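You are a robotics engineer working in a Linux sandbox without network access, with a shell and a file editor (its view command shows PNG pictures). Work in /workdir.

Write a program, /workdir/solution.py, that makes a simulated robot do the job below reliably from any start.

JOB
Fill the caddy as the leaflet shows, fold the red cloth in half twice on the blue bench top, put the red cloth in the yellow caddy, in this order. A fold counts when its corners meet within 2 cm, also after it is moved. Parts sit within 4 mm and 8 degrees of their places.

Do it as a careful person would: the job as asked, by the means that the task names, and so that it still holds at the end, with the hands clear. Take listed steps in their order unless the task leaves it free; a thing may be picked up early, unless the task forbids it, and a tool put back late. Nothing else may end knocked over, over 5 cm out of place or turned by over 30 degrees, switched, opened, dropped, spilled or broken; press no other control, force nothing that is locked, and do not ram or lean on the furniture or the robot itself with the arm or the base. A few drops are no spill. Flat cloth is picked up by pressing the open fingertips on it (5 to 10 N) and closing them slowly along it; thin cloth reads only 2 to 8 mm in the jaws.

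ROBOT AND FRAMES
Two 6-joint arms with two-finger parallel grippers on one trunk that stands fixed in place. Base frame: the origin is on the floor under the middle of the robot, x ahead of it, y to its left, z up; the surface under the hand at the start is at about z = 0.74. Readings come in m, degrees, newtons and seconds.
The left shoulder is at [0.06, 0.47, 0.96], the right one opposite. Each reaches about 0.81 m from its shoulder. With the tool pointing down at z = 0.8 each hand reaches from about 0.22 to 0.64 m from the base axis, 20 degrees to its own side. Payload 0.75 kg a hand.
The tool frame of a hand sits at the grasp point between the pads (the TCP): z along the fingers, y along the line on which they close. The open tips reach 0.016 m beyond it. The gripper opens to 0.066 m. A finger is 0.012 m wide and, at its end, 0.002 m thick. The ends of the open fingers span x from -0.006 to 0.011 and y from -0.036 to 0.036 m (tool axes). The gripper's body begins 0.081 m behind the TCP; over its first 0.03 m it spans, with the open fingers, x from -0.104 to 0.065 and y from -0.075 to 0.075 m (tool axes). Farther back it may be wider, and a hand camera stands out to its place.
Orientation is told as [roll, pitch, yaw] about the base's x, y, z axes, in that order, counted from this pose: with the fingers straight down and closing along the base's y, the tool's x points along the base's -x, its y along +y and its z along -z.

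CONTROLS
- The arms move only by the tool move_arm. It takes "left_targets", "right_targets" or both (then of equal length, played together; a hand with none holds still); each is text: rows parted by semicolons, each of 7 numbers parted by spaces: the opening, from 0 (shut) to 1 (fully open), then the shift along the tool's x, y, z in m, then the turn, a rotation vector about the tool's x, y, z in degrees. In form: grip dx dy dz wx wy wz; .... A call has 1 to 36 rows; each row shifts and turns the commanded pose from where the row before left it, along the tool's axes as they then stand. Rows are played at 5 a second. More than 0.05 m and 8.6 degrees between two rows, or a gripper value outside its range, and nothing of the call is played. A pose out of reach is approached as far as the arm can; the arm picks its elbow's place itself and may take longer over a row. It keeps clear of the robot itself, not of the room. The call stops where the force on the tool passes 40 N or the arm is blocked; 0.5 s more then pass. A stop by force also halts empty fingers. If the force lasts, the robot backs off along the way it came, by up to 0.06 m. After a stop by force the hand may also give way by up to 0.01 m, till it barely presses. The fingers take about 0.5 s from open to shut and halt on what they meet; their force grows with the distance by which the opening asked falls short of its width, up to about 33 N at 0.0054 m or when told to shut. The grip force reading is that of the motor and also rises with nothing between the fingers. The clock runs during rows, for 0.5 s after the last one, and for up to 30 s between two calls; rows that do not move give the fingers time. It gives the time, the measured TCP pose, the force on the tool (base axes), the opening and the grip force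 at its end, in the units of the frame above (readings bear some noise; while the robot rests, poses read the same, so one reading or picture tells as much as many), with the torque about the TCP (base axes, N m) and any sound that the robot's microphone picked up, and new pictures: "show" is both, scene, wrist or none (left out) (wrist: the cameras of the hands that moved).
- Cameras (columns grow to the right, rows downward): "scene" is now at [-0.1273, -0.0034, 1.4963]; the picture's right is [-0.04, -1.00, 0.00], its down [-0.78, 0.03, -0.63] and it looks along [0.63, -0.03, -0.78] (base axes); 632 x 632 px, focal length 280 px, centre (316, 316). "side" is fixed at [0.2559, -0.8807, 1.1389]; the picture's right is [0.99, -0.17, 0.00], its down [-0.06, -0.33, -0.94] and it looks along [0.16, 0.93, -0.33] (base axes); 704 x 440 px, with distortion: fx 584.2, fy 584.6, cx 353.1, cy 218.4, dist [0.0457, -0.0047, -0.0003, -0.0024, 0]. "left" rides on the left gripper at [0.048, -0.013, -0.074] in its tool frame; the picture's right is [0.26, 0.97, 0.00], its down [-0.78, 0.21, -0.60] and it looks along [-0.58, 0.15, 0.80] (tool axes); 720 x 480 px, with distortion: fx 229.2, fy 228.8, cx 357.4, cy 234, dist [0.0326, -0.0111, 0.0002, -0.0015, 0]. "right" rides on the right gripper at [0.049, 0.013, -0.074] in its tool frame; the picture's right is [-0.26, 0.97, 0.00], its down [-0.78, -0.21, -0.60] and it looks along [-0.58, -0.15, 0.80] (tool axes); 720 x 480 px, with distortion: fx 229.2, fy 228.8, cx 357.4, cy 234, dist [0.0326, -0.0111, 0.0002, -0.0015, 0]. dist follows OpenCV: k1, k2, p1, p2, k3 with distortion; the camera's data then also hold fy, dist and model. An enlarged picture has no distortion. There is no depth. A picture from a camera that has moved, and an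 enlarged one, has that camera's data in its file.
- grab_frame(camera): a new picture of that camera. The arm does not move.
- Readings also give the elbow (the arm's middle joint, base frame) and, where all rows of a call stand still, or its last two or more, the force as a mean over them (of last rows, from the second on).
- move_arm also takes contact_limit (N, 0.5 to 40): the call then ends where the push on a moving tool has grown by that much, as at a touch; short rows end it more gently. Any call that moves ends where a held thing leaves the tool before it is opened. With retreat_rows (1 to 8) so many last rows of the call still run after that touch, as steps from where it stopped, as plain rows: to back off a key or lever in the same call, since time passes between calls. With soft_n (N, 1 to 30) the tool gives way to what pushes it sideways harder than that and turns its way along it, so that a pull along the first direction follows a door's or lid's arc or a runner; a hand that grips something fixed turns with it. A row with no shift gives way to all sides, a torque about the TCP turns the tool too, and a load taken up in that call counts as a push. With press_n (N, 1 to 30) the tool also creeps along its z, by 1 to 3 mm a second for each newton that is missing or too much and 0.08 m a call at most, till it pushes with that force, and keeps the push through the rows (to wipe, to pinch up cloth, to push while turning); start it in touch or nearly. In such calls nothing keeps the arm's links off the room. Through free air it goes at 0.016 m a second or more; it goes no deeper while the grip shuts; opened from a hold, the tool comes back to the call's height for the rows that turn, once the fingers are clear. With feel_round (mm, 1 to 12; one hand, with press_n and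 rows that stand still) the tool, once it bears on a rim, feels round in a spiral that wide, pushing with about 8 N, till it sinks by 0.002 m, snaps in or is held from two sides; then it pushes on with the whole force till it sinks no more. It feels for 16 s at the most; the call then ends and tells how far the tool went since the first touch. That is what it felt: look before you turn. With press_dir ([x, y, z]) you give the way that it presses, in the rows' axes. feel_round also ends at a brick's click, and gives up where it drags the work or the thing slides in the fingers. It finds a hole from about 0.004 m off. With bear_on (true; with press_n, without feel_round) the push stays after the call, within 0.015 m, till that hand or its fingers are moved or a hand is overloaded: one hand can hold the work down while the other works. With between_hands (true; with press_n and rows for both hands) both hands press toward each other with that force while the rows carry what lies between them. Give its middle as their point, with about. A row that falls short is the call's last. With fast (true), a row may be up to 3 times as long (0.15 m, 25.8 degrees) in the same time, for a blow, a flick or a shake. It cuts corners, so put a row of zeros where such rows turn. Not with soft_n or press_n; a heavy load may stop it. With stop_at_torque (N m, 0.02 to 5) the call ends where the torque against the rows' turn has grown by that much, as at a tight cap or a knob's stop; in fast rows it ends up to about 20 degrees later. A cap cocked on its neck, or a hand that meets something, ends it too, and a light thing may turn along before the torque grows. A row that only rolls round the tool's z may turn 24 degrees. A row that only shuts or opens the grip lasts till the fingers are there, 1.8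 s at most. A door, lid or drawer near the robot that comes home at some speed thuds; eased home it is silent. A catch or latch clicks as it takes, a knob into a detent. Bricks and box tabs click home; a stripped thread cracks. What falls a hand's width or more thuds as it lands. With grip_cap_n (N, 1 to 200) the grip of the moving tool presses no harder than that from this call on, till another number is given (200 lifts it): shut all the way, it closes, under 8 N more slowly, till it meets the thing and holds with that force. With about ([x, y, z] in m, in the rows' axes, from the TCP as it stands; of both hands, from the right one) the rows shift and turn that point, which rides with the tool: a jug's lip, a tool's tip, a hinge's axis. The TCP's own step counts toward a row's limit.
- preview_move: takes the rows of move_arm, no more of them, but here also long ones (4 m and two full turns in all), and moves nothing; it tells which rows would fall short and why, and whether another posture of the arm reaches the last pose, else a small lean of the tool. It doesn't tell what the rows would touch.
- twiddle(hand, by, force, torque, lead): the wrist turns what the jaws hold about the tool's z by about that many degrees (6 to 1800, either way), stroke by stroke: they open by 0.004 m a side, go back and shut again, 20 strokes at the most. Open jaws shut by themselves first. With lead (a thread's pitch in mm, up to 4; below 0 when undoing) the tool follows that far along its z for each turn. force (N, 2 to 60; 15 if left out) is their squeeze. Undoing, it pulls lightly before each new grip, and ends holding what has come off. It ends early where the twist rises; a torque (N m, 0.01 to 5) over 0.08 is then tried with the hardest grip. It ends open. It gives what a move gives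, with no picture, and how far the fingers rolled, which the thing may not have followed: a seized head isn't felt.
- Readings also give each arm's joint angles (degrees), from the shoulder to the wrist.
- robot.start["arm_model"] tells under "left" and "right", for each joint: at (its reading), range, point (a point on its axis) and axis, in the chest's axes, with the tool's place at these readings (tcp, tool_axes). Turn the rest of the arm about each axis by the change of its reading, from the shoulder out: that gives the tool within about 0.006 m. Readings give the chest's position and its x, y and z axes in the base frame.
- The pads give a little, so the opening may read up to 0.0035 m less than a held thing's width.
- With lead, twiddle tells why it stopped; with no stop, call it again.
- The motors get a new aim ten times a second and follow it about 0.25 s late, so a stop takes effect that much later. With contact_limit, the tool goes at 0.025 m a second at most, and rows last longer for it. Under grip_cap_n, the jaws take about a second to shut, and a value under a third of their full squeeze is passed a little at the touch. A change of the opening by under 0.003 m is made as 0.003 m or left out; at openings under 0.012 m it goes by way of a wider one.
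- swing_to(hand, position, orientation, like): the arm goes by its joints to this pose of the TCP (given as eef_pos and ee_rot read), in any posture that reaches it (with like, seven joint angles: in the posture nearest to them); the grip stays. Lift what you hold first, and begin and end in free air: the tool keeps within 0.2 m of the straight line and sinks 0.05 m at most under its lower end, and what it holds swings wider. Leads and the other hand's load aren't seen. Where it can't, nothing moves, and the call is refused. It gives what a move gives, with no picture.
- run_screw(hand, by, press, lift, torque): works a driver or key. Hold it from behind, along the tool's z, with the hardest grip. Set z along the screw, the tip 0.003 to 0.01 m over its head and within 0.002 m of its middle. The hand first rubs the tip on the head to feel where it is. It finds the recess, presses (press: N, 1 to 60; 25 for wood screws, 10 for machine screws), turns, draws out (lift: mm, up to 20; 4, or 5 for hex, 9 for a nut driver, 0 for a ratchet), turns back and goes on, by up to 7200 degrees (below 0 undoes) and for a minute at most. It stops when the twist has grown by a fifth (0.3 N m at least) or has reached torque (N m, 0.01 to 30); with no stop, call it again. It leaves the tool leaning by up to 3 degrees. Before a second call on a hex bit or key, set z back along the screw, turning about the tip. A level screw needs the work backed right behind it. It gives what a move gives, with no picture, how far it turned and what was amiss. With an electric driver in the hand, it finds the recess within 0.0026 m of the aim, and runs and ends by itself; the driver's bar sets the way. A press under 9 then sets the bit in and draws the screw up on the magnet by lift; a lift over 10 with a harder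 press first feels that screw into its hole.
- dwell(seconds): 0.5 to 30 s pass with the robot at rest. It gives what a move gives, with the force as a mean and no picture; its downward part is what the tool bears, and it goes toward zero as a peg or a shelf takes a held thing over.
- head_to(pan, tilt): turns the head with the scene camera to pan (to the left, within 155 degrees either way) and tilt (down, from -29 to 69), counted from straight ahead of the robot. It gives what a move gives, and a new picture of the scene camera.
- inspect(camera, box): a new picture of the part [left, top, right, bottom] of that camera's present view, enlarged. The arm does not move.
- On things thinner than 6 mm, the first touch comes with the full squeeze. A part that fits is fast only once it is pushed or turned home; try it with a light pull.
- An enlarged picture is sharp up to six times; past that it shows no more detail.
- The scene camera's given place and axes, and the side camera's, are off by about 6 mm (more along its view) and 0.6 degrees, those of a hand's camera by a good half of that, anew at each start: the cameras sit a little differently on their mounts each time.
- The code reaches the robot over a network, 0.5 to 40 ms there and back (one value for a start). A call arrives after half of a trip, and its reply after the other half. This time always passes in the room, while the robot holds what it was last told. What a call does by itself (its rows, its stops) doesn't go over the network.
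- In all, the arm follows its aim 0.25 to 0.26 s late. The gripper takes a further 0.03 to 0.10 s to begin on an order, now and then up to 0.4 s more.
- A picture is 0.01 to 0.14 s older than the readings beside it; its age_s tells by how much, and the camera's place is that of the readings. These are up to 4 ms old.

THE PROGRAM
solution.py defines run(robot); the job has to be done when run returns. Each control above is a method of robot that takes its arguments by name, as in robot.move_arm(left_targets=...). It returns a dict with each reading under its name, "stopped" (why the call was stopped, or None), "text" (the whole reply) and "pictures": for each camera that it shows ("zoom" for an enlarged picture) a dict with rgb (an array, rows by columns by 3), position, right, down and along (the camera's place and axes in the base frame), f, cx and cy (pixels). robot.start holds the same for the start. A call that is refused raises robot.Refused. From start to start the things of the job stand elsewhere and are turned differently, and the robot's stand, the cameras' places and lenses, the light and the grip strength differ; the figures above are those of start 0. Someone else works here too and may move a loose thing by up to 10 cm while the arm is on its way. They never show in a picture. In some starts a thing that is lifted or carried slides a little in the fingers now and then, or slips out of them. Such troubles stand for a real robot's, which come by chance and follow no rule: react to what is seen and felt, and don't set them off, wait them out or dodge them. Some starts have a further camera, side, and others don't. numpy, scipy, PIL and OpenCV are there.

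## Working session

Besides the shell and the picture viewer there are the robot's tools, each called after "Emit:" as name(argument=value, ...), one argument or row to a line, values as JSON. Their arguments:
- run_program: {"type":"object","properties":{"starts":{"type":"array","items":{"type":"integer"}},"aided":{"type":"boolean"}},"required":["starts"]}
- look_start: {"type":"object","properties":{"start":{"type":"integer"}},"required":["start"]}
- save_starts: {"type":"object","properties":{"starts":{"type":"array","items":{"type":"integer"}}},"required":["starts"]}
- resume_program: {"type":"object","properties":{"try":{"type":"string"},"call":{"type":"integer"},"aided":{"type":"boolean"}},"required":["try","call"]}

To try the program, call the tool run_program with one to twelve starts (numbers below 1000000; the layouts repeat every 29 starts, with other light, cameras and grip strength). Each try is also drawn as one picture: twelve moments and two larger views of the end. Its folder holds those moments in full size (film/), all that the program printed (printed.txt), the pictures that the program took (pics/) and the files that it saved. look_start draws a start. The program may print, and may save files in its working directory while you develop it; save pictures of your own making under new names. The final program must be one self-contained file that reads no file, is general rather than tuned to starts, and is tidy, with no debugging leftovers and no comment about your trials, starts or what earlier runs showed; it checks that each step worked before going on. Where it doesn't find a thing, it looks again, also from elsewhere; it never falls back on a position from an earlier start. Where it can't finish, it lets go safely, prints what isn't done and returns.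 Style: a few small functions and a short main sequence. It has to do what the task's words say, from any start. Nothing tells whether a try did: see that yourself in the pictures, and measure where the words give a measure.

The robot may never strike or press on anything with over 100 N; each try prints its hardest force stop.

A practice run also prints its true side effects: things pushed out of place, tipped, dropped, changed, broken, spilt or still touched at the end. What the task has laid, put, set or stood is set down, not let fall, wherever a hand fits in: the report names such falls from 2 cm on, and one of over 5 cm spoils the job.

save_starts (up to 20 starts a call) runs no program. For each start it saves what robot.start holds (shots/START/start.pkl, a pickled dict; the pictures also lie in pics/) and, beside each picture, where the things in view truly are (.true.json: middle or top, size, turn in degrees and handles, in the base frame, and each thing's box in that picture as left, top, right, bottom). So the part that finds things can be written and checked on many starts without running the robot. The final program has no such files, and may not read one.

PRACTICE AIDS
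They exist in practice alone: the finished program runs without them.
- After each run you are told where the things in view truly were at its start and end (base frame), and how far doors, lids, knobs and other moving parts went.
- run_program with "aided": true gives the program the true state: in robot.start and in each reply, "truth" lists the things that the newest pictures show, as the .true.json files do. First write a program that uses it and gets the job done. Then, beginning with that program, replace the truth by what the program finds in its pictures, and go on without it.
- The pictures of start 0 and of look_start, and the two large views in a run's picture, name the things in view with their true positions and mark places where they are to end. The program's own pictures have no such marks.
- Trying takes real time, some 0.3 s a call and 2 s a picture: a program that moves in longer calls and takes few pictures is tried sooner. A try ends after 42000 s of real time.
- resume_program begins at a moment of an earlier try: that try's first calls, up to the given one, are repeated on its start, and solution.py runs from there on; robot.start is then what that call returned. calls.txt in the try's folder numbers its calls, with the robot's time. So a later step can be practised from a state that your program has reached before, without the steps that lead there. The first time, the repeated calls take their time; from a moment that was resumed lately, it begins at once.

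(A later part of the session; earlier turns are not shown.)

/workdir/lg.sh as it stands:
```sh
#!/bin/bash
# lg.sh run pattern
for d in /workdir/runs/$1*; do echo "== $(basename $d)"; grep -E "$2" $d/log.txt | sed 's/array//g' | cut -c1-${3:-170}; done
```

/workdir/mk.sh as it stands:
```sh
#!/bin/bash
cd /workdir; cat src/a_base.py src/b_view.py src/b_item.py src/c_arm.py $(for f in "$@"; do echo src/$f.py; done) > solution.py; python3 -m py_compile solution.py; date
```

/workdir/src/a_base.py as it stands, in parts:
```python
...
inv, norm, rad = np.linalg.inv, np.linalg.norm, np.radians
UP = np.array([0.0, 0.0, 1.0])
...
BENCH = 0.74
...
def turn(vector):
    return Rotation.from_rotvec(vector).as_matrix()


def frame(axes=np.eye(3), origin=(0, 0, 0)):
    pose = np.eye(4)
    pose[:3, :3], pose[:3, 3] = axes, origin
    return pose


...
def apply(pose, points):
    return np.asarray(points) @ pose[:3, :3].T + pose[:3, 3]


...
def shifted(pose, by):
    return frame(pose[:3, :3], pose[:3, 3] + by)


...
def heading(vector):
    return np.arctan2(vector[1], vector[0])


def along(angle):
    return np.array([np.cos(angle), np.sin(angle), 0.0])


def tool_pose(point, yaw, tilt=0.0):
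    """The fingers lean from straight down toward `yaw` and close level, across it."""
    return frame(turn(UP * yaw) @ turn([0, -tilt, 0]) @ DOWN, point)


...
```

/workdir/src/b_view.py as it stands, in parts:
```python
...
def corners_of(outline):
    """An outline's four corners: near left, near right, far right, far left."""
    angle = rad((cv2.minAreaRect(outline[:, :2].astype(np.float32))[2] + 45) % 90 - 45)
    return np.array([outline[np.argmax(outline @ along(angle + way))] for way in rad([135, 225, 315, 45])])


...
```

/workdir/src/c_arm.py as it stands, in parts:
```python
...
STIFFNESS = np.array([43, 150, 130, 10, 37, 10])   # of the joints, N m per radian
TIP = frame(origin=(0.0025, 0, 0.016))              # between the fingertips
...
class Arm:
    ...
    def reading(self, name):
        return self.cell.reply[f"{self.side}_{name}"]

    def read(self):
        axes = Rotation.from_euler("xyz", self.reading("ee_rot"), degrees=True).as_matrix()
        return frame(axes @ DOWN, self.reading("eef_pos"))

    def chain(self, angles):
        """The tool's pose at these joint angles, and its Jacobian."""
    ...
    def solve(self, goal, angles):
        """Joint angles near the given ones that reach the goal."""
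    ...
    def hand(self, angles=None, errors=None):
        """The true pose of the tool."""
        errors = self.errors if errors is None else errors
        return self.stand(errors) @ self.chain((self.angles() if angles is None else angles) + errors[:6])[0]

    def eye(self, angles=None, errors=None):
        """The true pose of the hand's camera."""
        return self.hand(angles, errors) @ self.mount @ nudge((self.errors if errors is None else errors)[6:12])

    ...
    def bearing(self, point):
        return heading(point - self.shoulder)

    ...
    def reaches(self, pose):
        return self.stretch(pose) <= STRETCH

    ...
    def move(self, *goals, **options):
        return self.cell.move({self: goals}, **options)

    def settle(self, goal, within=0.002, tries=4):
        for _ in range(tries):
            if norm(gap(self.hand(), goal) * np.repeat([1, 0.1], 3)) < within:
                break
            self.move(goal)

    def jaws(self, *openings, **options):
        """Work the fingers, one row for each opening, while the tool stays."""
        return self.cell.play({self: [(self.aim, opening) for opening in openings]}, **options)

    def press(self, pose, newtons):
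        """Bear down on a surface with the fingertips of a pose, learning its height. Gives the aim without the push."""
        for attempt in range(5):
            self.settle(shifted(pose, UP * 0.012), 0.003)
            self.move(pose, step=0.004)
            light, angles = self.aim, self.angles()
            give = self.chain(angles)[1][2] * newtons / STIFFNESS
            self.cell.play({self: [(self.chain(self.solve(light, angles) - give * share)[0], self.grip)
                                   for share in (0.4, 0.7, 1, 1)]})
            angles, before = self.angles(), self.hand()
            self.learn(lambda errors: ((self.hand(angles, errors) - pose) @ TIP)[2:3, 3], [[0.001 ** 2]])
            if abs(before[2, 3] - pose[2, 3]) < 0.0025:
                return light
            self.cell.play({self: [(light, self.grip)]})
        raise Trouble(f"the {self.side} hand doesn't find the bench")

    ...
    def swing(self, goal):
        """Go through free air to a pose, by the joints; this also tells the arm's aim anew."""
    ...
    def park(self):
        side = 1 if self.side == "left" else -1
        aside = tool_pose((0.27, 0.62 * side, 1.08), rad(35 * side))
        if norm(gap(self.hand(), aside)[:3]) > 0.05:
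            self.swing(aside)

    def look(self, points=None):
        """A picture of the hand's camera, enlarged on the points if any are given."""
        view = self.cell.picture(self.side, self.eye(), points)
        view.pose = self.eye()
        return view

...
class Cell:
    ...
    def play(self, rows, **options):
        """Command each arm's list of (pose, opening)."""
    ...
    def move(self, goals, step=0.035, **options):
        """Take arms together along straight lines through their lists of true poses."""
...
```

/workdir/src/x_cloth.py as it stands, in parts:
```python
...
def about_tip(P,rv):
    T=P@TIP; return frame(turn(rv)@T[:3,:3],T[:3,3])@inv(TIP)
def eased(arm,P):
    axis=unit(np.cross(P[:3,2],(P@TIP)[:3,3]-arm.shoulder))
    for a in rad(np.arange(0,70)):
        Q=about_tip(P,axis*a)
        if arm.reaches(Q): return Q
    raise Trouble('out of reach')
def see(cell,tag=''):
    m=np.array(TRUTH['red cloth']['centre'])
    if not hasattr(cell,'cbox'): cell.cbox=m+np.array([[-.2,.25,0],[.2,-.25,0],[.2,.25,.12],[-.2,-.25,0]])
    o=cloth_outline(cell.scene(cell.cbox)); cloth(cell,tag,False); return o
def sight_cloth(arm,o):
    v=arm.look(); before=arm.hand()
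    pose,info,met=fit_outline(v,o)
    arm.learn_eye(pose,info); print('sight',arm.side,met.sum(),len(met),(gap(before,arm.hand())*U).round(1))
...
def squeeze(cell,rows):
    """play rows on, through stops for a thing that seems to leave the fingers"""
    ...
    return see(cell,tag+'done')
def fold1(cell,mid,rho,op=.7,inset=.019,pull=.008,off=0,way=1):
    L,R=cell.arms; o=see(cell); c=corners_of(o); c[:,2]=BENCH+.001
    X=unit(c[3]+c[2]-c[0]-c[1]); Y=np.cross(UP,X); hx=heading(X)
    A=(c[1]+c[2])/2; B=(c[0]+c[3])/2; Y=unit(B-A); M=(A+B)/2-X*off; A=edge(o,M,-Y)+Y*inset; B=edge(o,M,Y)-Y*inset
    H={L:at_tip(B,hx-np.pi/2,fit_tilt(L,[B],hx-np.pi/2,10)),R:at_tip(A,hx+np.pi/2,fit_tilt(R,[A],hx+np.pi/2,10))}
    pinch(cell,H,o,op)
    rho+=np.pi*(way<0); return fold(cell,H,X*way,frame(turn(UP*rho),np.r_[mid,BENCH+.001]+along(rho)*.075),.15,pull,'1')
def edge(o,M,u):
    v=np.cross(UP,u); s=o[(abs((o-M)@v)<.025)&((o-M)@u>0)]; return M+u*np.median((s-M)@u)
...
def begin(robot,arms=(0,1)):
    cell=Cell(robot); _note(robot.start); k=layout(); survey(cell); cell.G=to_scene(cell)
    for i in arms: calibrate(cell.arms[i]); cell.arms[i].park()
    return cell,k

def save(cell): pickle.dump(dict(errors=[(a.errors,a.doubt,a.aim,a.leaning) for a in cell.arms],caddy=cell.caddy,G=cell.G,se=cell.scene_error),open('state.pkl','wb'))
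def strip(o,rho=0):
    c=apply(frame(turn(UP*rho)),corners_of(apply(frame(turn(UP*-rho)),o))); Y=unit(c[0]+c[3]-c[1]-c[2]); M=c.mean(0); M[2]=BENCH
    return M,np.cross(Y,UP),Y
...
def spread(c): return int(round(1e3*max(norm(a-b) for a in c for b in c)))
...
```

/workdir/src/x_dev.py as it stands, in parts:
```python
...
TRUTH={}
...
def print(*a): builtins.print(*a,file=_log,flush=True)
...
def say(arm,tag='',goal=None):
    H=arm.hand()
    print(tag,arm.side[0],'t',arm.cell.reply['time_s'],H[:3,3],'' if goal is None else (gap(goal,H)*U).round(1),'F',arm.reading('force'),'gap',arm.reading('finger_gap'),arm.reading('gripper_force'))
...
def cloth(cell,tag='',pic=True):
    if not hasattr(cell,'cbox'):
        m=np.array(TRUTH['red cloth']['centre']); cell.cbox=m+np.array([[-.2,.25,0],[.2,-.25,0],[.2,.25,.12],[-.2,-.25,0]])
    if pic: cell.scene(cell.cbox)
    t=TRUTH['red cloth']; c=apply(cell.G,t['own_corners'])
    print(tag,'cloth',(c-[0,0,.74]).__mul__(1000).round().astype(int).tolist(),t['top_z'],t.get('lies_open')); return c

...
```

Emit:
run_program(
  starts=[6,12,21,16,19,22,23,28,14,15],
  aided=true,
)

```text
start 6: the program ran to its end; ended at 181 s after 151 calls; force stops 0; side effects: none; picture: runs/028_start6/film.png
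truly, at the start (base frame, m): red capped bottle middle [0.347, -0.332, 0.782], turned 48.0 degrees; green capped bottle middle [0.399, -0.254, 0.782], turned -22.0 degrees; blue capped bottle middle [0.354, -0.482, 0.782], turned -89.0 degrees; purple capped bottle middle [0.318, -0.593, 0.782], turned -29.0 degrees; small spirit bottle middle [0.311, -0.209, 0.785], turned -120.0 degrees; thermometer case middle [0.661, -0.174, 0.807], turned -106.0 degrees; black labelling marker middle [0.674, -0.128, 0.807], turned -106.0 degrees; red cloth middle [0.455, 0.02, 0.741], its own corners [[0.285, 0.205, 0.741], [0.318, -0.176, 0.742], [0.616, -0.159, 0.741], [0.583, 0.221, 0.741]], 100% lying open; blue bench top top [0.61, -0.095, 0.74], turned -90.0 degrees; yellow caddy top [0.574, -0.518, 0.745], turned 119.0 degrees; yellow caddy middle [0.56, -0.494, 0.757], turned 119.0 degrees; pen stand middle [0.667, -0.151, 0.755], turned -106.0 degrees
truly, at the end (base frame, m): red capped bottle middle [0.347, -0.332, 0.782], turned 48.0 degrees; green capped bottle middle [0.399, -0.254, 0.782], turned -22.0 degrees; blue capped bottle middle [0.354, -0.482, 0.782], turned -89.0 degrees; purple capped bottle middle [0.318, -0.593, 0.782], turned -29.0 degrees; small spirit bottle middle [0.311, -0.209, 0.785], turned -120.0 degrees; thermometer case middle [0.661, -0.174, 0.807], turned -106.0 degrees; black labelling marker middle [0.674, -0.128, 0.807], turned -106.0 degrees; red cloth middle [0.4, 0.165, 0.744], its own corners [[0.474, 0.355, 0.741], [0.472, -0.004, 0.746], [0.483, 0.004, 0.745], [0.48, 0.338, 0.746]], 49% lying open; blue bench top top [0.61, -0.095, 0.74], turned -90.0 degrees; yellow caddy top [0.574, -0.518, 0.745], turned 119.0 degrees

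start 12: the program ran to its end; ended at 180 s after 149 calls; force stops 0; side effects: none; picture: runs/028_start12/film.png
truly, at the start (base frame, m): red capped bottle middle [0.269, -0.446, 0.782], turned -63.0 degrees; green capped bottle middle [0.274, -0.356, 0.782], turned -107.0 degrees; blue capped bottle middle [0.263, -0.554, 0.782], turned -49.0 degrees; purple capped bottle middle [0.42, -0.227, 0.782], turned 9.0 degrees; small spirit bottle middle [0.35, -0.222, 0.785], turned 122.0 degrees; thermometer case middle [0.643, -0.229, 0.807], turned -94.0 degrees; black labelling marker middle [0.646, -0.181, 0.807], turned -94.0 degrees; red cloth middle [0.415, 0.072, 0.741], its own corners [[0.259, 0.269, 0.741], [0.263, -0.113, 0.742], [0.562, -0.119, 0.741], [0.558, 0.263, 0.741]], 100% lying open; blue bench top top [0.56, -0.095, 0.74], turned -90.0 degrees; yellow caddy top [0.467, -0.477, 0.745], turned 75.0 degrees; yellow caddy middle [0.474, -0.45, 0.757], turned 75.0 degrees; leaflet middle [0.682, 0.089, 0.873], turned -89.0 degrees; pen stand middle [0.645, -0.205, 0.755], turned -94.0 degrees
truly, at the end (base frame, m): red capped bottle middle [0.269, -0.446, 0.782], turned -63.0 degrees; green capped bottle middle [0.274, -0.356, 0.782], turned -107.0 degrees; blue capped bottle middle [0.263, -0.554, 0.782], turned -49.0 degrees; purple capped bottle middle [0.42, -0.227, 0.782], turned 9.0 degrees; small spirit bottle middle [0.35, -0.222, 0.785], turned 122.0 degrees; thermometer case middle [0.643, -0.229, 0.807], turned -94.0 degrees; black labelling marker middle [0.646, -0.181, 0.807], turned -94.0 degrees; red cloth middle [0.408, 0.133, 0.743], its own corners [[0.456, 0.332, 0.741], [0.495, -0.035, 0.741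], [0.49, -0.036, 0.767], [0.455, 0.325, 0.751]], 51% lying open; blue bench top top [0.56, -0.095, 0.74], turned -90.0 degrees; yellow caddy top [0.467, -0.477, 0.745], turned 75.0 degrees; yellow caddy middle [0.474, -0.45, 0.757], turned 75.0 degrees

start 21: the program ran to its end; ended at 193 s after 145 calls; force stops 0; side effects: none; picture: runs/028_start21/film.png
truly, at the start (base frame, m): red capped bottle middle [0.276, -0.443, 0.782], turned 178.0 degrees; green capped bottle middle [0.284, -0.244, 0.782], turned 101.0 degrees; blue capped bottle middle [0.326, -0.587, 0.782], turned 141.0 degrees; purple capped bottle middle [0.334, -0.172, 0.782], turned 89.0 degrees; small spirit bottle middle [0.439, -0.173, 0.785], turned -179.0 degrees; thermometer case middle [0.614, -0.236, 0.807], turned -87.0 degrees; black labelling marker middle [0.612, -0.188, 0.807], turned -87.0 degrees; red cloth middle [0.377, 0.079, 0.741], its own corners [[0.209, 0.266, 0.741], [0.237, -0.115, 0.742], [0.536, -0.102, 0.741], [0.508, 0.278, 0.741]], 100% lying open; blue bench top top [0.56, -0.045, 0.74], turned -90.0 degrees; yellow caddy top [0.447, -0.434, 0.745], turned 91.0 degrees; yellow caddy middle [0.447, -0.406, 0.757], turned 91.0 degrees; pen stand middle [0.613, -0.212, 0.755], turned -87.0 degrees
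truly, at the end (base frame, m): red capped bottle middle [0.276, -0.443, 0.782], turned 178.0 degrees; green capped bottle middle [0.284, -0.244, 0.782], turned 101.0 degrees; blue capped bottle middle [0.326, -0.587, 0.782], turned 141.0 degrees; purple capped bottle middle [0.334, -0.172, 0.782], turned 89.0 degrees; small spirit bottle middle [0.439, -0.173, 0.785], turned -179.0 degrees; thermometer case middle [0.614, -0.236, 0.807], turned -87.0 degrees; black labelling marker middle [0.612, -0.188, 0.807], turned -87.0 degrees; red cloth middle [0.407, 0.147, 0.743], its own corners [[0.477, 0.341, 0.741], [0.471, -0.032, 0.741], [0.474, -0.039, 0.743], [0.479, 0.333, 0.747]], 52% lying open; blue bench top top [0.56, -0.045, 0.74], turned -90.0 degrees; yellow caddy top [0.447, -0.434, 0.745], turned 91.0 degrees; yellow caddy middle [0.447, -0.406, 0.757], turned 91.0 degrees

start 16: the program ran to its end; ended at 197 s after 143 calls; force stops 0; side effects: none; picture: runs/028_start16/film.png
truly, at the start (base frame, m): red capped bottle middle [0.245, -0.377, 0.782], turned -179.0 degrees; green capped bottle middle [0.29, -0.186, 0.782], turned -55.0 degrees; blue capped bottle middle [0.268, -0.467, 0.782], turned 67.0 degrees; purple capped bottle middle [0.285, -0.256, 0.782], turned -70.0 degrees; small spirit bottle middle [0.296, -0.33, 0.785], turned 51.0 degrees; thermometer case middle [0.594, -0.124, 0.807], turned -88.0 degrees; black labelling marker middle [0.593, -0.076, 0.807], turned -88.0 degrees; red cloth middle [0.383, 0.118, 0.741], its own corners [[0.239, 0.324, 0.741], [0.221, -0.058, 0.742], [0.518, -0.081, 0.741], [0.537, 0.3, 0.741]], 100% lying open; blue bench top top [0.56, 0.005, 0.74], turned -90.0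 degrees; yellow caddy top [0.521, -0.32, 0.745], turned -121.0 degrees; yellow caddy middle [0.507, -0.344, 0.757], turned -121.0 degrees; pen stand middle [0.593, -0.1, 0.755], turned -88.0 degrees; leaflet middle [0.765, 0.106, 0.873], turned -94.0 degrees
truly, at the end (base frame, m): red capped bottle middle [0.245, -0.377, 0.782], turned -179.0 degrees; green capped bottle middle [0.29, -0.186, 0.782], turned -55.0 degrees; blue capped bottle middle [0.268, -0.467, 0.782], turned 67.0 degrees; purple capped bottle middle [0.285, -0.256, 0.782], turned -70.0 degrees; small spirit bottle middle [0.296, -0.33, 0.785], turned 51.0 degrees; thermometer case middle [0.594, -0.124, 0.807], turned -88.0 degrees; black labelling marker middle [0.593, -0.076, 0.807], turned -88.0 degrees; red cloth middle [0.407, 0.188, 0.743], its own corners [[0.456, 0.387, 0.741], [0.474, 0.019, 0.741], [0.476, -0.006, 0.741], [0.479, 0.372, 0.741]], 55% lying open; blue bench top top [0.56, 0.005, 0.74], turned -90.0 degrees; yellow caddy top [0.521, -0.32, 0.745], turned -121.0 degrees

start 19: the program ran to its end; ended at 189 s after 136 calls; force stops 0; side effects: none; picture: runs/028_start19/film.png
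truly, at the start (base frame, m): red capped bottle middle [0.289, -0.35, 0.782], turned 92.0 degrees; green capped bottle middle [0.371, -0.133, 0.782], turned 115.0 degrees; blue capped bottle middle [0.24, -0.276, 0.782], turned -91.0 degrees; purple capped bottle middle [0.265, -0.432, 0.782], turned -9.0 degrees; small spirit bottle middle [0.232, -0.227, 0.785], turned -100.0 degrees; thermometer case middle [0.604, -0.099, 0.807], turned -100.0 degrees; black labelling marker middle [0.612, -0.052, 0.807], turned -100.0 degrees; red cloth middle [0.418, 0.088, 0.741], its own corners [[0.254, 0.279, 0.741], [0.274, -0.103, 0.742], [0.573, -0.097, 0.741], [0.553, 0.285, 0.741]], 100% lying open; blue bench top top [0.56, 0.005, 0.74], turned -90.0 degrees; yellow caddy top [0.509, -0.32, 0.745], turned -172.0 degrees; yellow caddy middle [0.481, -0.324, 0.757], turned -172.0 degrees; pen stand middle [0.608, -0.076, 0.755], turned -100.0 degrees; leaflet middle [0.769, 0.062, 0.873], turned -94.0 degrees
truly, at the end (base frame, m): red capped bottle middle [0.289, -0.35, 0.782], turned 92.0 degrees; green capped bottle middle [0.37, -0.139, 0.782], turned 114.0 degrees; blue capped bottle middle [0.24, -0.276, 0.782], turned -91.0 degrees; purple capped bottle middle [0.265, -0.432, 0.782], turned -9.0 degrees; small spirit bottle middle [0.232, -0.227, 0.785], turned -100.0 degrees; thermometer case middle [0.604, -0.099, 0.807], turned -100.0 degrees; black labelling marker middle [0.612, -0.052, 0.807], turned -100.0 degrees; red cloth middle [0.406, 0.159, 0.744], its own corners [[0.468, 0.342, 0.756], [0.46, 0.02, 0.741], [0.483, -0.008, 0.765], [0.484, 0.334, 0.745]], 50% lying open; blue bench top top [0.56, 0.005, 0.74], turned -90.0 degrees; yellow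 caddy top [0.509, -0.32, 0.745], turned -172.0 degrees

start 22: the program ran to its end; ended at 182 s after 147 calls; force stops 0; side effects: none; picture: runs/028_start22/film.png
truly, at the start (base frame, m): red capped bottle middle [0.297, -0.306, 0.782], turned -107.0 degrees; green capped bottle middle [0.274, -0.135, 0.782], turned -90.0 degrees; blue capped bottle middle [0.319, -0.209, 0.782], turned -173.0 degrees; purple capped bottle middle [0.34, -0.522, 0.782], turned 178.0 degrees; small spirit bottle middle [0.29, -0.4, 0.785], turned 161.0 degrees; thermometer case middle [0.663, -0.127, 0.807], turned -81.0 degrees; black labelling marker middle [0.655, -0.08, 0.807], turned -81.0 degrees; red cloth middle [0.388, 0.114, 0.741], its own corners [[0.209, 0.29, 0.741], [0.261, -0.089, 0.742], [0.558, -0.057, 0.741], [0.506, 0.321, 0.741]], 100% lying open; blue bench top top [0.56, 0.005, 0.74], turned -90.0 degrees; yellow caddy top [0.554, -0.321, 0.745], turned 172.0 degrees; yellow caddy middle [0.526, -0.317, 0.757], turned 172.0 degrees; pen stand middle [0.659, -0.104, 0.755], turned -81.0 degrees; leaflet middle [0.727, 0.201, 0.873], turned -99.0 degrees
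truly, at the end (base frame, m): red capped bottle middle [0.297, -0.306, 0.782], turned -107.0 degrees; green capped bottle middle [0.274, -0.135, 0.782], turned -90.0 degrees; blue capped bottle middle [0.319, -0.209, 0.782], turned -173.0 degrees; purple capped bottle middle [0.34, -0.522, 0.782], turned 178.0 degrees; small spirit bottle middle [0.29, -0.4, 0.785], turned 161.0 degrees; thermometer case middle [0.663, -0.127, 0.807], turned -81.0 degrees; black labelling marker middle [0.655, -0.08, 0.807], turned -81.0 degrees; red cloth middle [0.397, 0.16, 0.743], its own corners [[0.46, 0.353, 0.741], [0.471, -0.017, 0.743], [0.474, -0.022, 0.745], [0.454, 0.345, 0.743]], 52% lying open; blue bench top top [0.56, 0.005, 0.74], turned -90.0 degrees; yellow caddy top [0.554, -0.321, 0.745], turned 172.0 degrees

start 23: the program ran to its end; ended at 181 s after 147 calls; force stops 0; side effects: none; picture: runs/028_start23/film.png
truly, at the start (base frame, m): red capped bottle middle [0.268, -0.536, 0.782], turned 158.0 degrees; green capped bottle middle [0.476, -0.12, 0.782], turned 154.0 degrees; blue capped bottle middle [0.276, -0.342, 0.782], turned -62.0 degrees; purple capped bottle middle [0.237, -0.421, 0.782], turned -87.0 degrees; small spirit bottle middle [0.385, -0.136, 0.785], turned 146.0 degrees; thermometer case middle [0.615, -0.082, 0.807], turned -71.0 degrees; black labelling marker middle [0.599, -0.037, 0.807], turned -71.0 degrees; red cloth middle [0.385, 0.134, 0.741], its own corners [[0.227, 0.329, 0.741], [0.236, -0.053, 0.742], [0.534, -0.055, 0.741], [0.526, 0.327, 0.741]], 100% lying open; blue bench top top [0.56, 0.005, 0.74], turned -90.0 degrees; yellow caddy top [0.453, -0.36, 0.745], turned 12.0 degrees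; pen stand middle [0.607, -0.06, 0.755], turned -71.0 degrees; yellow caddy middle [0.48, -0.354, 0.757], turned 12.0 degrees; leaflet middle [0.773, 0.085, 0.873], turned -90.0 degrees
truly, at the end (base frame, m): red capped bottle middle [0.268, -0.536, 0.782], turned 158.0 degrees; green capped bottle middle [0.476, -0.12, 0.782], turned 154.0 degrees; blue capped bottle middle [0.276, -0.342, 0.782], turned -62.0 degrees; purple capped bottle middle [0.237, -0.421, 0.782], turned -87.0 degrees; small spirit bottle middle [0.385, -0.136, 0.785], turned 146.0 degrees; thermometer case middle [0.615, -0.082, 0.807], turned -71.0 degrees; black labelling marker middle [0.599, -0.037, 0.807], turned -71.0 degrees; red cloth middle [0.395, 0.143, 0.743], its own corners [[0.448, 0.34, 0.741], [0.466, -0.03, 0.741], [0.466, -0.035, 0.76], [0.457, 0.331, 0.741]], 52% lying open; blue bench top top [0.56, 0.005, 0.74], turned -90.0 degrees; yellow caddy top [0.453, -0.36, 0.745], turned 12.0 degrees

start 28: the program ran to its end; ended at 182 s after 145 calls; force stops 0; side effects: none; picture: runs/028_start28/film.png
truly, at the start (base frame, m): red capped bottle middle [0.336, -0.406, 0.782], turned -97.0 degrees; green capped bottle middle [0.446, -0.541, 0.782], turned -136.0 degrees; blue capped bottle middle [0.352, -0.308, 0.782], turned -153.0 degrees; purple capped bottle middle [0.453, -0.121, 0.782], turned -34.0 degrees; small spirit bottle middle [0.337, -0.247, 0.785], turned 89.0 degrees; thermometer case middle [0.589, -0.17, 0.807], turned -99.0 degrees; black labelling marker middle [0.596, -0.122, 0.807], turned -99.0 degrees; red cloth middle [0.419, 0.154, 0.741], its own corners [[0.247, 0.337, 0.741], [0.284, -0.044, 0.742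], [0.582, -0.024, 0.741], [0.545, 0.356, 0.741]], 100% lying open; blue bench top top [0.56, 0.005, 0.74], turned -90.0 degrees; yellow caddy top [0.593, -0.339, 0.745], turned -178.0 degrees; pen stand middle [0.593, -0.146, 0.755], turned -99.0 degrees; yellow caddy middle [0.565, -0.34, 0.757], turned -178.0 degrees; leaflet middle [0.758, 0.078, 0.873], turned -88.0 degrees
truly, at the end (base frame, m): red capped bottle middle [0.336, -0.406, 0.782], turned -97.0 degrees; green capped bottle middle [0.446, -0.541, 0.782], turned -136.0 degrees; blue capped bottle middle [0.352, -0.308, 0.782], turned -153.0 degrees; purple capped bottle middle [0.453, -0.121, 0.782], turned -34.0 degrees; small spirit bottle middle [0.337, -0.247, 0.785], turned 89.0 degrees; thermometer case middle [0.589, -0.17, 0.807], turned -99.0 degrees; black labelling marker middle [0.596, -0.122, 0.807], turned -99.0 degrees; red cloth middle [0.424, 0.172, 0.744], its own corners [[0.48, 0.368, 0.747], [0.508, 0.005, 0.741], [0.472, -0.009, 0.762], [0.483, 0.355, 0.75]], 52% lying open; blue bench top top [0.56, 0.005, 0.74], turned -90.0 degrees; yellow caddy top [0.593, -0.339, 0.745], turned -178.0 degrees

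start 14: the program ran to its end; ended at 171 s after 140 calls; force stops 0; side effects: none; picture: runs/028_start14/film.png
truly, at the start (base frame, m): red capped bottle middle [0.285, -0.339, 0.782], turned -99.0 degrees; green capped bottle middle [0.22, -0.378, 0.782], turned 176.0 degrees; blue capped bottle middle [0.285, -0.238, 0.782], turned -159.0 degrees; purple capped bottle middle [0.408, -0.484, 0.782], turned 85.0 degrees; small spirit bottle middle [0.252, -0.16, 0.785], turned 67.0 degrees; thermometer case middle [0.606, -0.09, 0.807], turned -92.0 degrees; black labelling marker middle [0.608, -0.042, 0.807], turned -92.0 degrees; red cloth middle [0.387, 0.146, 0.741], its own corners [[0.242, 0.352, 0.741], [0.225, -0.031, 0.742], [0.523, -0.053, 0.741], [0.54, 0.328, 0.741]], 100% lying open; blue bench top top [0.56, 0.005, 0.74], turned -90.0 degrees; yellow caddy top [0.455, -0.272, 0.745], turned -90.0 degrees; yellow caddy middle [0.455, -0.3, 0.757], turned -90.0 degrees; pen stand middle [0.607, -0.066, 0.755], turned -92.0 degrees
truly, at the end (base frame, m): red capped bottle middle [0.285, -0.339, 0.782], turned -99.0 degrees; green capped bottle middle [0.22, -0.378, 0.782], turned 176.0 degrees; blue capped bottle middle [0.285, -0.238, 0.782], turned -159.0 degrees; purple capped bottle middle [0.408, -0.484, 0.782], turned 85.0 degrees; small spirit bottle middle [0.252, -0.16, 0.785], turned 67.0 degrees; thermometer case middle [0.606, -0.09, 0.807], turned -92.0 degrees; black labelling marker middle [0.608, -0.042, 0.807], turned -92.0 degrees; red cloth middle [0.424, 0.164, 0.743], its own corners [[0.473, 0.361, 0.741], [0.503, -0.003, 0.745], [0.502, -0.017, 0.757], [0.48, 0.349, 0.743]], 51% lying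 open; blue bench top top [0.56, 0.005, 0.74], turned -90.0 degrees; yellow caddy top [0.455, -0.272, 0.745], turned -90.0 degrees

start 15: the program ran to its end; ended at 168 s after 145 calls; force stops 0; side effects: none; picture: runs/028_start15/film.png
truly, at the start (base frame, m): red capped bottle middle [0.269, -0.39, 0.782], turned 78.0 degrees; green capped bottle middle [0.504, -0.156, 0.782], turned 27.0 degrees; blue capped bottle middle [0.258, -0.124, 0.782], turned -127.0 degrees; purple capped bottle middle [0.266, -0.27, 0.782], turned -100.0 degrees; small spirit bottle middle [0.333, -0.142, 0.785], turned -177.0 degrees; thermometer case middle [0.601, -0.099, 0.807], turned -97.0 degrees; black labelling marker middle [0.606, -0.051, 0.807], turned -97.0 degrees; red cloth middle [0.405, 0.165, 0.741], its own corners [[0.226, 0.342, 0.741], [0.277, -0.037, 0.742], [0.574, -0.007, 0.741], [0.524, 0.372, 0.741]], 100% lying open; blue bench top top [0.56, 0.005, 0.74], turned -90.0 degrees; yellow caddy top [0.47, -0.416, 0.745], turned 52.0 degrees; pen stand middle [0.603, -0.075, 0.755], turned -97.0 degrees; yellow caddy middle [0.487, -0.394, 0.757], turned 52.0 degrees; leaflet middle [0.772, 0.074, 0.873], turned -85.0 degrees
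truly, at the end (base frame, m): red capped bottle middle [0.269, -0.39, 0.782], turned 78.0 degrees; green capped bottle middle [0.504, -0.156, 0.782], turned 27.0 degrees; blue capped bottle middle [0.258, -0.124, 0.782], turned -127.0 degrees; purple capped bottle middle [0.266, -0.27, 0.782], turned -100.0 degrees; small spirit bottle middle [0.333, -0.142, 0.785], turned -177.0 degrees; thermometer case middle [0.601, -0.099, 0.807], turned -97.0 degrees; black labelling marker middle [0.606, -0.051, 0.807], turned -97.0 degrees; red cloth middle [0.407, 0.15, 0.744], its own corners [[0.476, 0.34, 0.745], [0.482, -0.01, 0.741], [0.488, -0.011, 0.751], [0.483, 0.322, 0.745]], 50% lying open; blue bench top top [0.56, 0.005, 0.74], turned -90.0 degrees; yellow caddy top [0.47, -0.416, 0.745], turned 52.0 degrees
```

```bash
cd /workdir; for d in runs/028*; do grep TRIAL $d/log.txt | awk -v s=${d##*start} '{print $0, s, NR}'; done | sed "s/TRIAL //; s/'//g; s/: /=/g; s/, over=0//; s/\. / /g; s/\.\]/]/g; s/  */ /g; s/\[ /[/g; s/ \]/]/g" | sort -k2,6 -s | cut -c1-150; ./lg.sh 028 '1done' | grep -v ==
```

```text
L E (0.018, 5) ledge [-10 15] err [-1.3 -0.7 -0.3 0.1] moved [-1 -0 -0] roll 0.5 gap 0.0029 z [52 56] OK 15 1
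R E (0.018, 5) ledge [-14 -7] err [1.2 -3.5 -0.5 -0.2] moved [2 2 0] roll -0.4 gap 0.0021 z [38 45] OK 16 4
R E (0.018, 5) ledge [-15 5] err [0.3 -0.8 -0.2 -0.4] moved [1 3 -0] roll -5.5 gap 0.002 z [1 53] FAIL 23 5
R E (0.018, 5) ledge [-16 -1] err [0.7 -1.9 -0.4 -0.6] moved [1 4 -0] roll -3.0 gap 0.002 z [1 42] FAIL 14 4
R E (0.018, 5) ledge [-2 11] err [2.9 -0.7 -0.3 -0.3] moved [-5 -3 -0] roll -7.3 gap 0.0022 z [51 57] OK 12 5
R E (0.018, 5) ledge [-2 -2] err [1.7 -1.4 -0.8 -0] moved [-3 -4 0] roll -8.1 gap 0.0022 z [1 40] FAIL 15 6
L E (0.018, 5) ledge [-4 2] err [-0.1 1.8 -0.1 -0.4] moved [-0 -0 -0] roll -0.1 gap 0.0039 z [57 57] OK 28 2
R E (0.018, 5) ledge [-6 -23] err [1.6 -1.6 -0.5 0] moved [-2 -1 0] roll -4.7 gap 0.0031 z [29 54] OK 19 6
L E (0.018, 5) ledge [-7 13] err [0.2 -1 -0.4 -0.2] moved [-0 -1 0] roll 0.4 gap 0.0029 z [52 56] OK 19 1
L E (0.018, 5) ledge [-7 3] err [0.7 0.2 -0.2 -0.1] moved [1 -1 0] roll 0.2 gap 0.0026 z [36 54] OK 21 2
L E (0.018, 5) ledge [-9 13] err [-0.8 0.4 -0.3 -0.1] moved [1 0 0] roll 0.3 gap 0.0029 z [47 47] OK 22 3
L E (0.018, 5) ledge [1 -2] err [0.3 1.6 0 -0.3] moved [-1 1 0] roll -0.2 gap 0.002 z [47 57] OK 6 3
L E (0.025, 5) ledge [-13 15] err [0.4 -1.3 -0.3 -0.3] moved [0 -1 0] roll 0.5 gap 0.0038 z [39 61] OK 16 2
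R E (0.025, 5) ledge [-2 -10] err [2.1 -2.6 -0.8 -0.4] moved [3 4 -0] roll -1.8 gap 0.0034 z [34 35] OK 19 4
R E (0.025, 5) ledge [-4 -7] err [0.6 1.7 0.1 -0.6] moved [6 6 0] roll -2.5 gap 0.0036 z [47 58] OK 28 5
R E (0.025, 5) ledge [-6 5] err [-0.5 -2.1 -0.1 -0.2] moved [3 1 0] roll -1.3 gap 0.0035 z [49 54] OK 21 5
L E (0.025, 5) ledge [-7 2] err [-0.4 -1.1 0.2 -0.2] moved [-0 -1 -0] roll -0.1 gap 0.0026 z [46 73] OK 14 2
L E (0.025, 5) ledge [-7 10] err [0.9 1.3 -0.3 -0.5] moved [0 -1 0] roll 0.3 gap 0.0036 z [53 74] OK 22 1
L E (0.025, 5) ledge [-8 7] err [0.1 0 -0.1 -0.2] moved [-1 -1 0] roll 0.4 gap 0.0033 z [47 63] OK 12 3
L E (0.025, 5) ledge [-8 13] err [0.2 -1.7 -0.1 -0.4] moved [0 -0 0] roll 0.1 gap 0.0029 z [39 51] OK 6 1
R E (0.025, 5) ledge [-8 -6] err [0 -0.1 0.1 -0.3] moved [-4 -2 -0] roll -2.5 gap 0.0027 z [5 42] FAIL 6 6
R E (0.025, 5) ledge [-9 -2] err [-0.5 -1.3 0 -0.1] moved [4 3 0] roll -1.4 gap 0.0029 z [38 56] OK 15 4
R E (0.025, 5) ledge [0 9] err [3 -3.7 -0.2 -0.8] moved [-1 -0 -2] roll -4.4 gap 0.0033 z [51 49] OK 22 6
L E (0.025, 5) ledge [12 -34] err [5 -0.9 -0.3 -0.8] moved [2 -1 0] roll 0.6 gap 0.0044 z [29 20] OK 23 3
L S {op=0.6, roll=1.5, n=8, more=3} ledge [-8 14] err [-0.2 0.4 -0.3 -0.1] moved [-2 -13 0] roll 4.4 gap 0.0015 z [1 52] FAIL 12 1
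R S {op=0.6, roll=1.5, n=8, more=3} ledge [3 -1] err [-1.8 0.6 -0.6 0.9] moved [-8 12 0] roll 2.6 gap 0.003 z [39 65] OK 12 6
R S {op=0.6, roll=1.5, n=8, more=3} ledge [-18 -4] err [-1 1.1 -0.3 0] moved [-3 18 0] roll 3.7 gap 0.002 z [1 67] FAIL 14 5
L S {op=0.6, roll=1.5, n=8, more=3} ledge [-3 7] err [3 0 -0.2 -0.4] moved [1 -14 0] roll 4.2 gap 0.0018 z [13 60] OK 15 2
R S {op=0.6, roll=1.5, n=8, more=3} ledge [-3 -13] err [-1.6 0.9 0.2 -0.1] moved [-5 15 0] roll 3.6 gap 0.0018 z [1 57] FAIL 16 5
L S {op=0.6, roll=1.5, n=8, more=3} ledge [-1 9] err [2.8 -0.1 -0.5 -0.4] moved [2 -15 1] roll 4.5 gap 0.0039 z [49 54] OK 19 2
L S {op=0.6, roll=1.5, n=8, more=3} ledge [2 3] err [-1.2 -0.3 0.4 -0.1] moved [-1 -16 -0] roll 4.0 gap 0.0026 z [52 55] OK 21 3
R S {op=0.6, roll=1.5, n=8, more=3} ledge [-6 0] err [0.5 2 0.2 -0.2] moved [-0 14 1] roll 3.7 gap 0.0029 z [28 46] OK 22 4
L S {op=0.6, roll=1.5, n=8, more=3} ledge [-8 12] err [1.4 1.7 0.2 -0.6] moved [-2 -12 0] roll 3.9 gap 0.0019 z [1 27] FAIL 23 1
R S {op=0.6, roll=1.5, n=8, more=3} ledge [-4 -9] err [-2.4 0.9 0 0.6] moved [-3 14 0] roll 3.1 gap 0.0024 z [1 52] FAIL 23 6
L S {op=0.6, roll=1.5, n=8, more=3} ledge [8 -1] err [-1.1 -0.1 -0.2 -0.4] moved [-2 -13 1] roll 4.3 gap 0.002 z [43 62] OK 28 3
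R S {op=0.6, roll=1.5, n=8, more=3} ledge [-4 -4] err [-0.1 0.3 -0.6 -0.7] moved [-5 14 1] roll 3.5 gap 0.0022 z [1 46] FAIL 6 4
L S {op=0.6, roll=3, n=8, more=2} ledge [-6 7] err [1.4 -0.6 -0.2 -0.5] moved [-3 -13 0] roll 4.5 gap 0.0022 z [55 58] OK 12 2
L S {op=0.6, roll=3, n=8, more=2} ledge [-8 12] err [2.3 -2.6 -0 -0.4] moved [1 -15 1] roll 4.6 gap 0.0026 z [34 45] OK 14 1
R S {op=0.6, roll=3, n=8, more=2} ledge [-10 -4] err [-2.1 0.2 -0.5 0.3] moved [-5 13 1] roll 3.8 gap 0.0026 z [34 64] OK 14 6
L S {op=0.6, roll=3, n=8, more=2} ledge [2 -3] err [-0.6 -1.3 -0.1 -0.2] moved [-2 -14 1] roll 4.7 gap 0.0029 z [49 64] OK 15 3
L S {op=0.6, roll=3, n=8, more=2} ledge [-21 21] err [0 0.1 -0 -0.2] moved [-1 -13 0] roll 4.6 gap 0.0024 z [3 39] FAIL 16 1
R S {op=0.6, roll=3, n=8, more=2} ledge [-1 -17] err [-1.4 -1.4 -0.7 0.3] moved [-7 14 0] roll 3.7 gap 0.0018 z [1 61] FAIL 16 6
L S {op=0.6, roll=3, n=8, more=2} ledge [-16 2] err [0.2 -0.8 -0.2 -0.4] moved [-3 -13 0] roll 4.6 gap 0.0026 z [63 76] OK 19 3
R S {op=0.6, roll=3, n=8, more=2} ledge [-12 -2] err [-0.8 -1.7 -0.3 -0.3] moved [-8 11 1] roll 3.8 gap 0.0022 z [35 42] OK 21 4
R S {op=0.6, roll=3, n=8, more=2} ledge [-6 1] err [1.1 0.8 -0 0.2] moved [-3 13 0] roll 4.2 gap 0.0027 z [43 39] OK 22 5
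L S {op=0.6, roll=3, n=8, more=2} ledge [-3 9] err [3.6 -0.5 0.1 -0.5] moved [2 -14 1] roll 4.6 gap 0.0017 z [1 47] FAIL 23 2
R S {op=0.6, roll=3, n=8, more=2} ledge [-11 -2] err [1.5 -2.9 -0.4 0] moved [-3 16 0] roll 4.1 gap 0.0027 z [47 44] OK 28 4
R S {op=0.6, roll=3, n=8, more=2} ledge [-8 -9] err [-1.1 2.8 0.4 0.4] moved [-5 12 0] roll 4.8 gap 0.0025 z [48 54] OK 6 5
R S {op=1, roll=1.5, n=10, more=3} ledge [-11 -0] err [-0.9 -2.8 -0.7 0.3] moved [-6 23 0] roll 2.6 gap 0.0041 z [30 48] OK 12 4
L S {op=1, roll=1.5, n=10, more=3} ledge [5 -2] err [-1.1 -0.4 -0.1 -0.1] moved [-4 -27 1] roll 4.0 gap 0.003 z [39 55] OK 14 3
R S {op=1, roll=1.5, n=10, more=3} ledge [-6 -4] err [0.9 -1.6 -0.1 -0.3] moved [-6 23 0] roll 3.2 gap 0.0034 z [41 64] OK 15 5
L S {op=1, roll=1.5, n=10, more=3} ledge [-2 0] err [0.4 0.1 -0.4 -0.2] moved [-0 -24 1] roll 3.9 gap 0.0073 z [37 71] OK 16 3
R S {op=1, roll=1.5, n=10, more=3} ledge [-24 -4] err [0.7 -2.9 -0.4 -0] moved [-4 25 0] roll 3.2 gap 0.0029 z [43 90] OK 19 5
L S {op=1, roll=1.5, n=10, more=3} ledge [-8 13] err [0.2 -0.8 -0.1 -0.3] moved [-1 -23 1] roll 3.9 gap 0.0029 z [36 72] OK 21 1
R S {op=1, roll=1.5, n=10, more=3} ledge [-5 -5] err [2.3 -0.3 -0.5 -0.1] moved [-6 22 0] roll 2.7 gap 0.0032 z [39 56] OK 21 6
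L S {op=1, roll=1.5, n=10, more=3} ledge [1 1] err [-1.2 -0.4 -0.1 -0.3] moved [-1 -26 1] roll 3.9 gap 0.0037 z [40 54] OK 22 2
R S {op=1, roll=1.5, n=10, more=3} ledge [-21 6] err [-0.2 1.4 0.4 0] moved [-7 24 0] roll 4.2 gap 0.006 z [38 55] OK 23 4
L S {op=1, roll=1.5, n=10, more=3} ledge [-7 14] err [-0.4 1 -0.2 -0.4] moved [-2 -25 0] roll 4.1 gap 0.0032 z [37 75] OK 28 1
R S {op=1, roll=1.5, n=10, more=3} ledge [16 -7] err [0.5 -2.4 -0.5 0.1] moved [-9 26 -0] roll 3.3 gap 0.0109 z [41 77] OK 28 6
L S {op=1, roll=1.5, n=10, more=3} ledge [6 2] err [2.3 -1.6 -0.2 -0.4] moved [1 -27 1] roll 4.4 gap 0.0041 z [40 51] OK 6 2
1done cloth [[446, 346, 1], [455, -36, 1], [455, -47, 2], [454, 332, 3]] 0.759 0.53
1done cloth [[470, 341, 1], [456, -40, 1], [460, -52, 2], [477, 329, 2]] 0.759 0.54
1done cloth [[451, 355, 1], [455, -28, 1], [455, -37, 2], [461, 340, 2]] 0.759 0.54
1done cloth [[426, 358, 1], [452, -23, 1], [453, -43, 1], [448, 338, 1]] 0.768 0.52
1done cloth [[454, 345, 1], [457, -35, 1], [458, -46, 2], [461, 332, 2]] 0.759 0.54
1done cloth [[443, 345, 1], [453, -36, 1], [456, -46, 2], [451, 332, 2]] 0.76 0.51
1done cloth [[449, 365, 1], [443, -17, 1], [441, -24, 2], [456, 355, 1]] 0.759 0.52
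1done cloth [[452, 341, 1], [454, -41, 1], [457, -53, 2], [459, 329, 2]] 0.758 0.54
1done cloth [[452, 357, 1], [452, -24, 1], [452, -35, 2], [459, 342, 2]] 0.759 0.54
1done cloth [[452, 350, 1], [453, -32, 1], [452, -42, 2], [461, 337, 2]] 0.759 0.53
```

```bash
cd /workdir; python3 - <<'EOF'
s=open('src/c_arm.py').read()
s=s.replace('''    def press(self, pose, newtons):''','''    def loaded(self, aim, force):
        """The aim with which the soft joints push by a further force."""
        angles = self.solve(aim, self.angles())
        return self.chain(angles + force @ self.chain(angles)[1][:3] / STIFFNESS)[0]

    def press(self, pose, newtons):''')
s=s.replace('''            light, angles = self.aim, self.angles()
            give = self.chain(angles)[1][2] * newtons / STIFFNESS
            self.cell.play({self: [(self.chain(self.solve(light, angles) - give * share)[0], self.grip)
                                   for share in (0.4, 0.7, 1, 1)]})
''','''            light = self.aim
            self.cell.play({self: [(self.loaded(light, -UP * newtons * share), self.grip) for share in (0.4, 0.7, 1, 1)]})
''')
open('src/c_arm.py','w').write(s)
s=open('src/x_cloth.py').read()
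s=s.replace("def fold1(cell,mid,rho,op=.7,inset=.019,pull=.008,off=0,way=1):","def fold1(cell,mid,rho,op=.7,inset=.019,pull=.008,off=0,way=1,skew=0):")
s=s.replace("B=edge(o,M,Y)-Y*inset\n","B=edge(o,M,Y)-Y*inset; A-=X*skew; B+=X*skew\n")
open('src/x_cloth.py','w').write(s)
EOF
cat > src/y_cloth.py <<'EOF'
def tip_pose(point, yaw, tilt=0.0, roll=0.0):
    return frame(turn(along(yaw) * roll) @ tool_pose(point, yaw, tilt)[:3, :3], point) @ inv(TIP)
def tip(arm): return (arm.hand() @ TIP)[:3, 3]
def own(cell): return apply(cell.G, TRUTH['red cloth']['own_corners'])
def rel(cell,tag):
    c=own(cell); print(tag,'rel',((c-c[0])*1e3).round().astype(int).tolist(),'SPREAD',spread(c),'open',TRUTH['red cloth']['lies_open'])
def scoop3(arm, o, E, out, op=1, roll=1.5, n=10, clear=.007, least=0, gain=150, more=3, ff=1.5, over=0):
    """returns the point under the inner fingertip"""
    cell=arm.cell; half=op*.033; roll=rad(roll); axis=np.cross(UP,out)
    g=E+out*(clear-half); g[2]=BENCH+(half+.002)*np.sin(roll)
    yaw=heading(axis); yaw+=np.pi*(np.cos(yaw-arm.bearing(g))<0); sign=np.sign(axis@along(yaw))
    tilt=next(t for t in rad(np.arange(least,45,2)) if arm.reaches(tip_pose(g,yaw,t,sign*roll)))
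    P=tip_pose(g+UP*.008*np.sin(tilt),yaw,tilt,sign*roll)
    arm.swing(eased(arm,shifted(P,UP*.14))); arm.jaws(1)
    if o is not None: sight_cloth(arm,o)
    arm.jaws(op)
    light=arm.press(P,n); say(arm,'press',P); arm.look()
    start,aim,force,log=tip(arm),arm.aim,-out*ff,[]
    def at(A,s): return shifted(about_tip(A,axis*rad(more)*s),-out*(half+over)*s)
    for shares in np.linspace(0,1,10)[1:].reshape(3,3):
        squeeze(cell,{arm:[(arm.loaded(at(aim,s),force),op*(1-s)) for s in shares]})
        miss=(start-out*(half+over)*shares[-1]-tip(arm))*[1,1,0]; force=force+gain*miss
        log.append([round(float(x),1) for x in (miss@out*1e3,miss@axis*1e3,np.degrees(np.arcsin(-arm.hand()[:3,2]@out)),arm.reading('force')[2])])
    squeeze(cell,{arm:[(arm.aim,0)]*2})
    print('drift',arm.side,log,force,arm.reading('finger_gap')); arm.look()
    squeeze(cell,{arm:[(at(light,1),0)]})
    return start-out*half,yaw,tilt
def end_corners(o):
    M,X,Y=strip(o); c=corners_of(o); c[:,2]=BENCH; return c,X,Y
def slip_off(arm,P,way,op=.5,rise=.5):
    """open the upper finger only, then draw the lower one out from under the cloth"""
    side=P[:3,1]*np.sign(-P[:3,1]@way+1e-9)
    squeeze(arm.cell,{arm:[(shifted(arm.aim,side*s*op*.033),op*s) for s in (.33,.66,1)]}); Q=shifted(P,side*op*.033)
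    arm.move(eased(arm,shifted(Q,way*.07+UP*.07*rise)),eased(arm,shifted(Q,way*.08+UP*.14)),step=.02); arm.park()
def fold5(cell,o,inL=.024,inR=.022,top=.2,rollL=-50,rollR=35,endL=-45,tail=0,kL={},kR=dict(op=.6,roll=3,n=6,more=2,ff=1),rise=.5,hl=.012,op=.5):
    L,R=cell.arms; c,X,Y=end_corners(o); hx=heading(X); c0=own(cell)
    A=c[2]-X*inL+Y*.03; A=edge(o,A,-Y); B=c[1]+X*inR+Y*.03; B=edge(o,B,-Y); A[2]=B[2]=BENCH
    a,_,tL=scoop3(L,o,A,-Y,**kL); gL=(a-A)@Y; a[2]=BENCH
    L.move(tip_pose(a+UP*.02,hx,tL),tip_pose(a+UP*.04,hx,tL/2,rad(rollL/2)),tip_pose(a+UP*.045+Y*.015,hx,0,rad(rollL)),step=.02)
    cloth(cell,'liftL'); L.look(); print('gap',L.reading('finger_gap'),'corner-tip',((own(cell)[[1,2]]-tip(L))*1e3).round().tolist())
    b,_,tR=scoop3(R,None,B,-Y,least=10,**kR); gR=(b-B)@Y; b[2]=BENCH; print('g',gL,gR)
    def both(pa,pb,rl=rollL,rr=rollR): return (eased(L,tip_pose(pa,hx,0,rad(rl))),eased(R,tip_pose(pb,hx,tR,rad(rr))))
    def go(*ps): cell.move({L:[p[0] for p in ps],R:[p[1] for p in ps]},step=.02)
    go(both(a+UP*.045+Y*.015,b+UP*.025,rr=0),both(a+UP*.06,b+UP*.06),both(a+UP*top*.9-Y*.075,b+UP*top*.9-Y*.075))
    o2=see(cell,'top'); L.look(); R.look()
    t=own(cell); low=t[[0,3]].mean(0); print('seen',((corners_of(o2)[3]-low)*1e3).round())
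    v=c0[[1,2]].mean(0)-a; ga=low-X*(v@X)+Y*(v@Y-tail); ga[2]=BENCH; gb=ga+(b-a)-2*Y*((b-a)@Y)
    path=[both(ga-Y*d+UP*h,gb-Y*d+UP*h) for d,h in ((.15,.13),(.10,.08),(.055,.05))]
    path.append(both(ga-Y*.005+UP*.04,gb+UP*.025))
    go(*path); say(L,'down',path[-1][0]);say(R,'down',path[-1][1]); cloth(cell,'down'); L.look(); R.look()
    R.jaws(.2,.4); R.move(eased(R,shifted(path[-1][1],Y*.01+UP*.03-X*.02)),eased(R,shifted(path[-1][1],-Y*.03+UP*.12-X*.03)),step=.02); R.park()
    P=tip_pose(ga+UP*hl,hx,0,rad(endL)); L.move(P,step=.01); L.settle(P,.002,3); say(L,'laid',P); L.look(); cloth(cell,'laid')
    slip_off(L,P,Y,op,rise); o=see(cell,'2done'); rel(cell,'2'); return o
EOF
cat > src/e18.py <<'EOF'
@guarded
def run(robot):
    cell,k=begin(robot); L,R=cell.arms; X,Y=np.eye(3)[:2]
    o=fold1(cell,(.40,.16),0,way=-1,off=.0005,skew=.003); save(cell); rel(cell,'1')
    o=fold5(cell,o)
EOF
./mk.sh x_dev x_cloth y_cloth e18
```

```text
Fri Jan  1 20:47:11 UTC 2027
```

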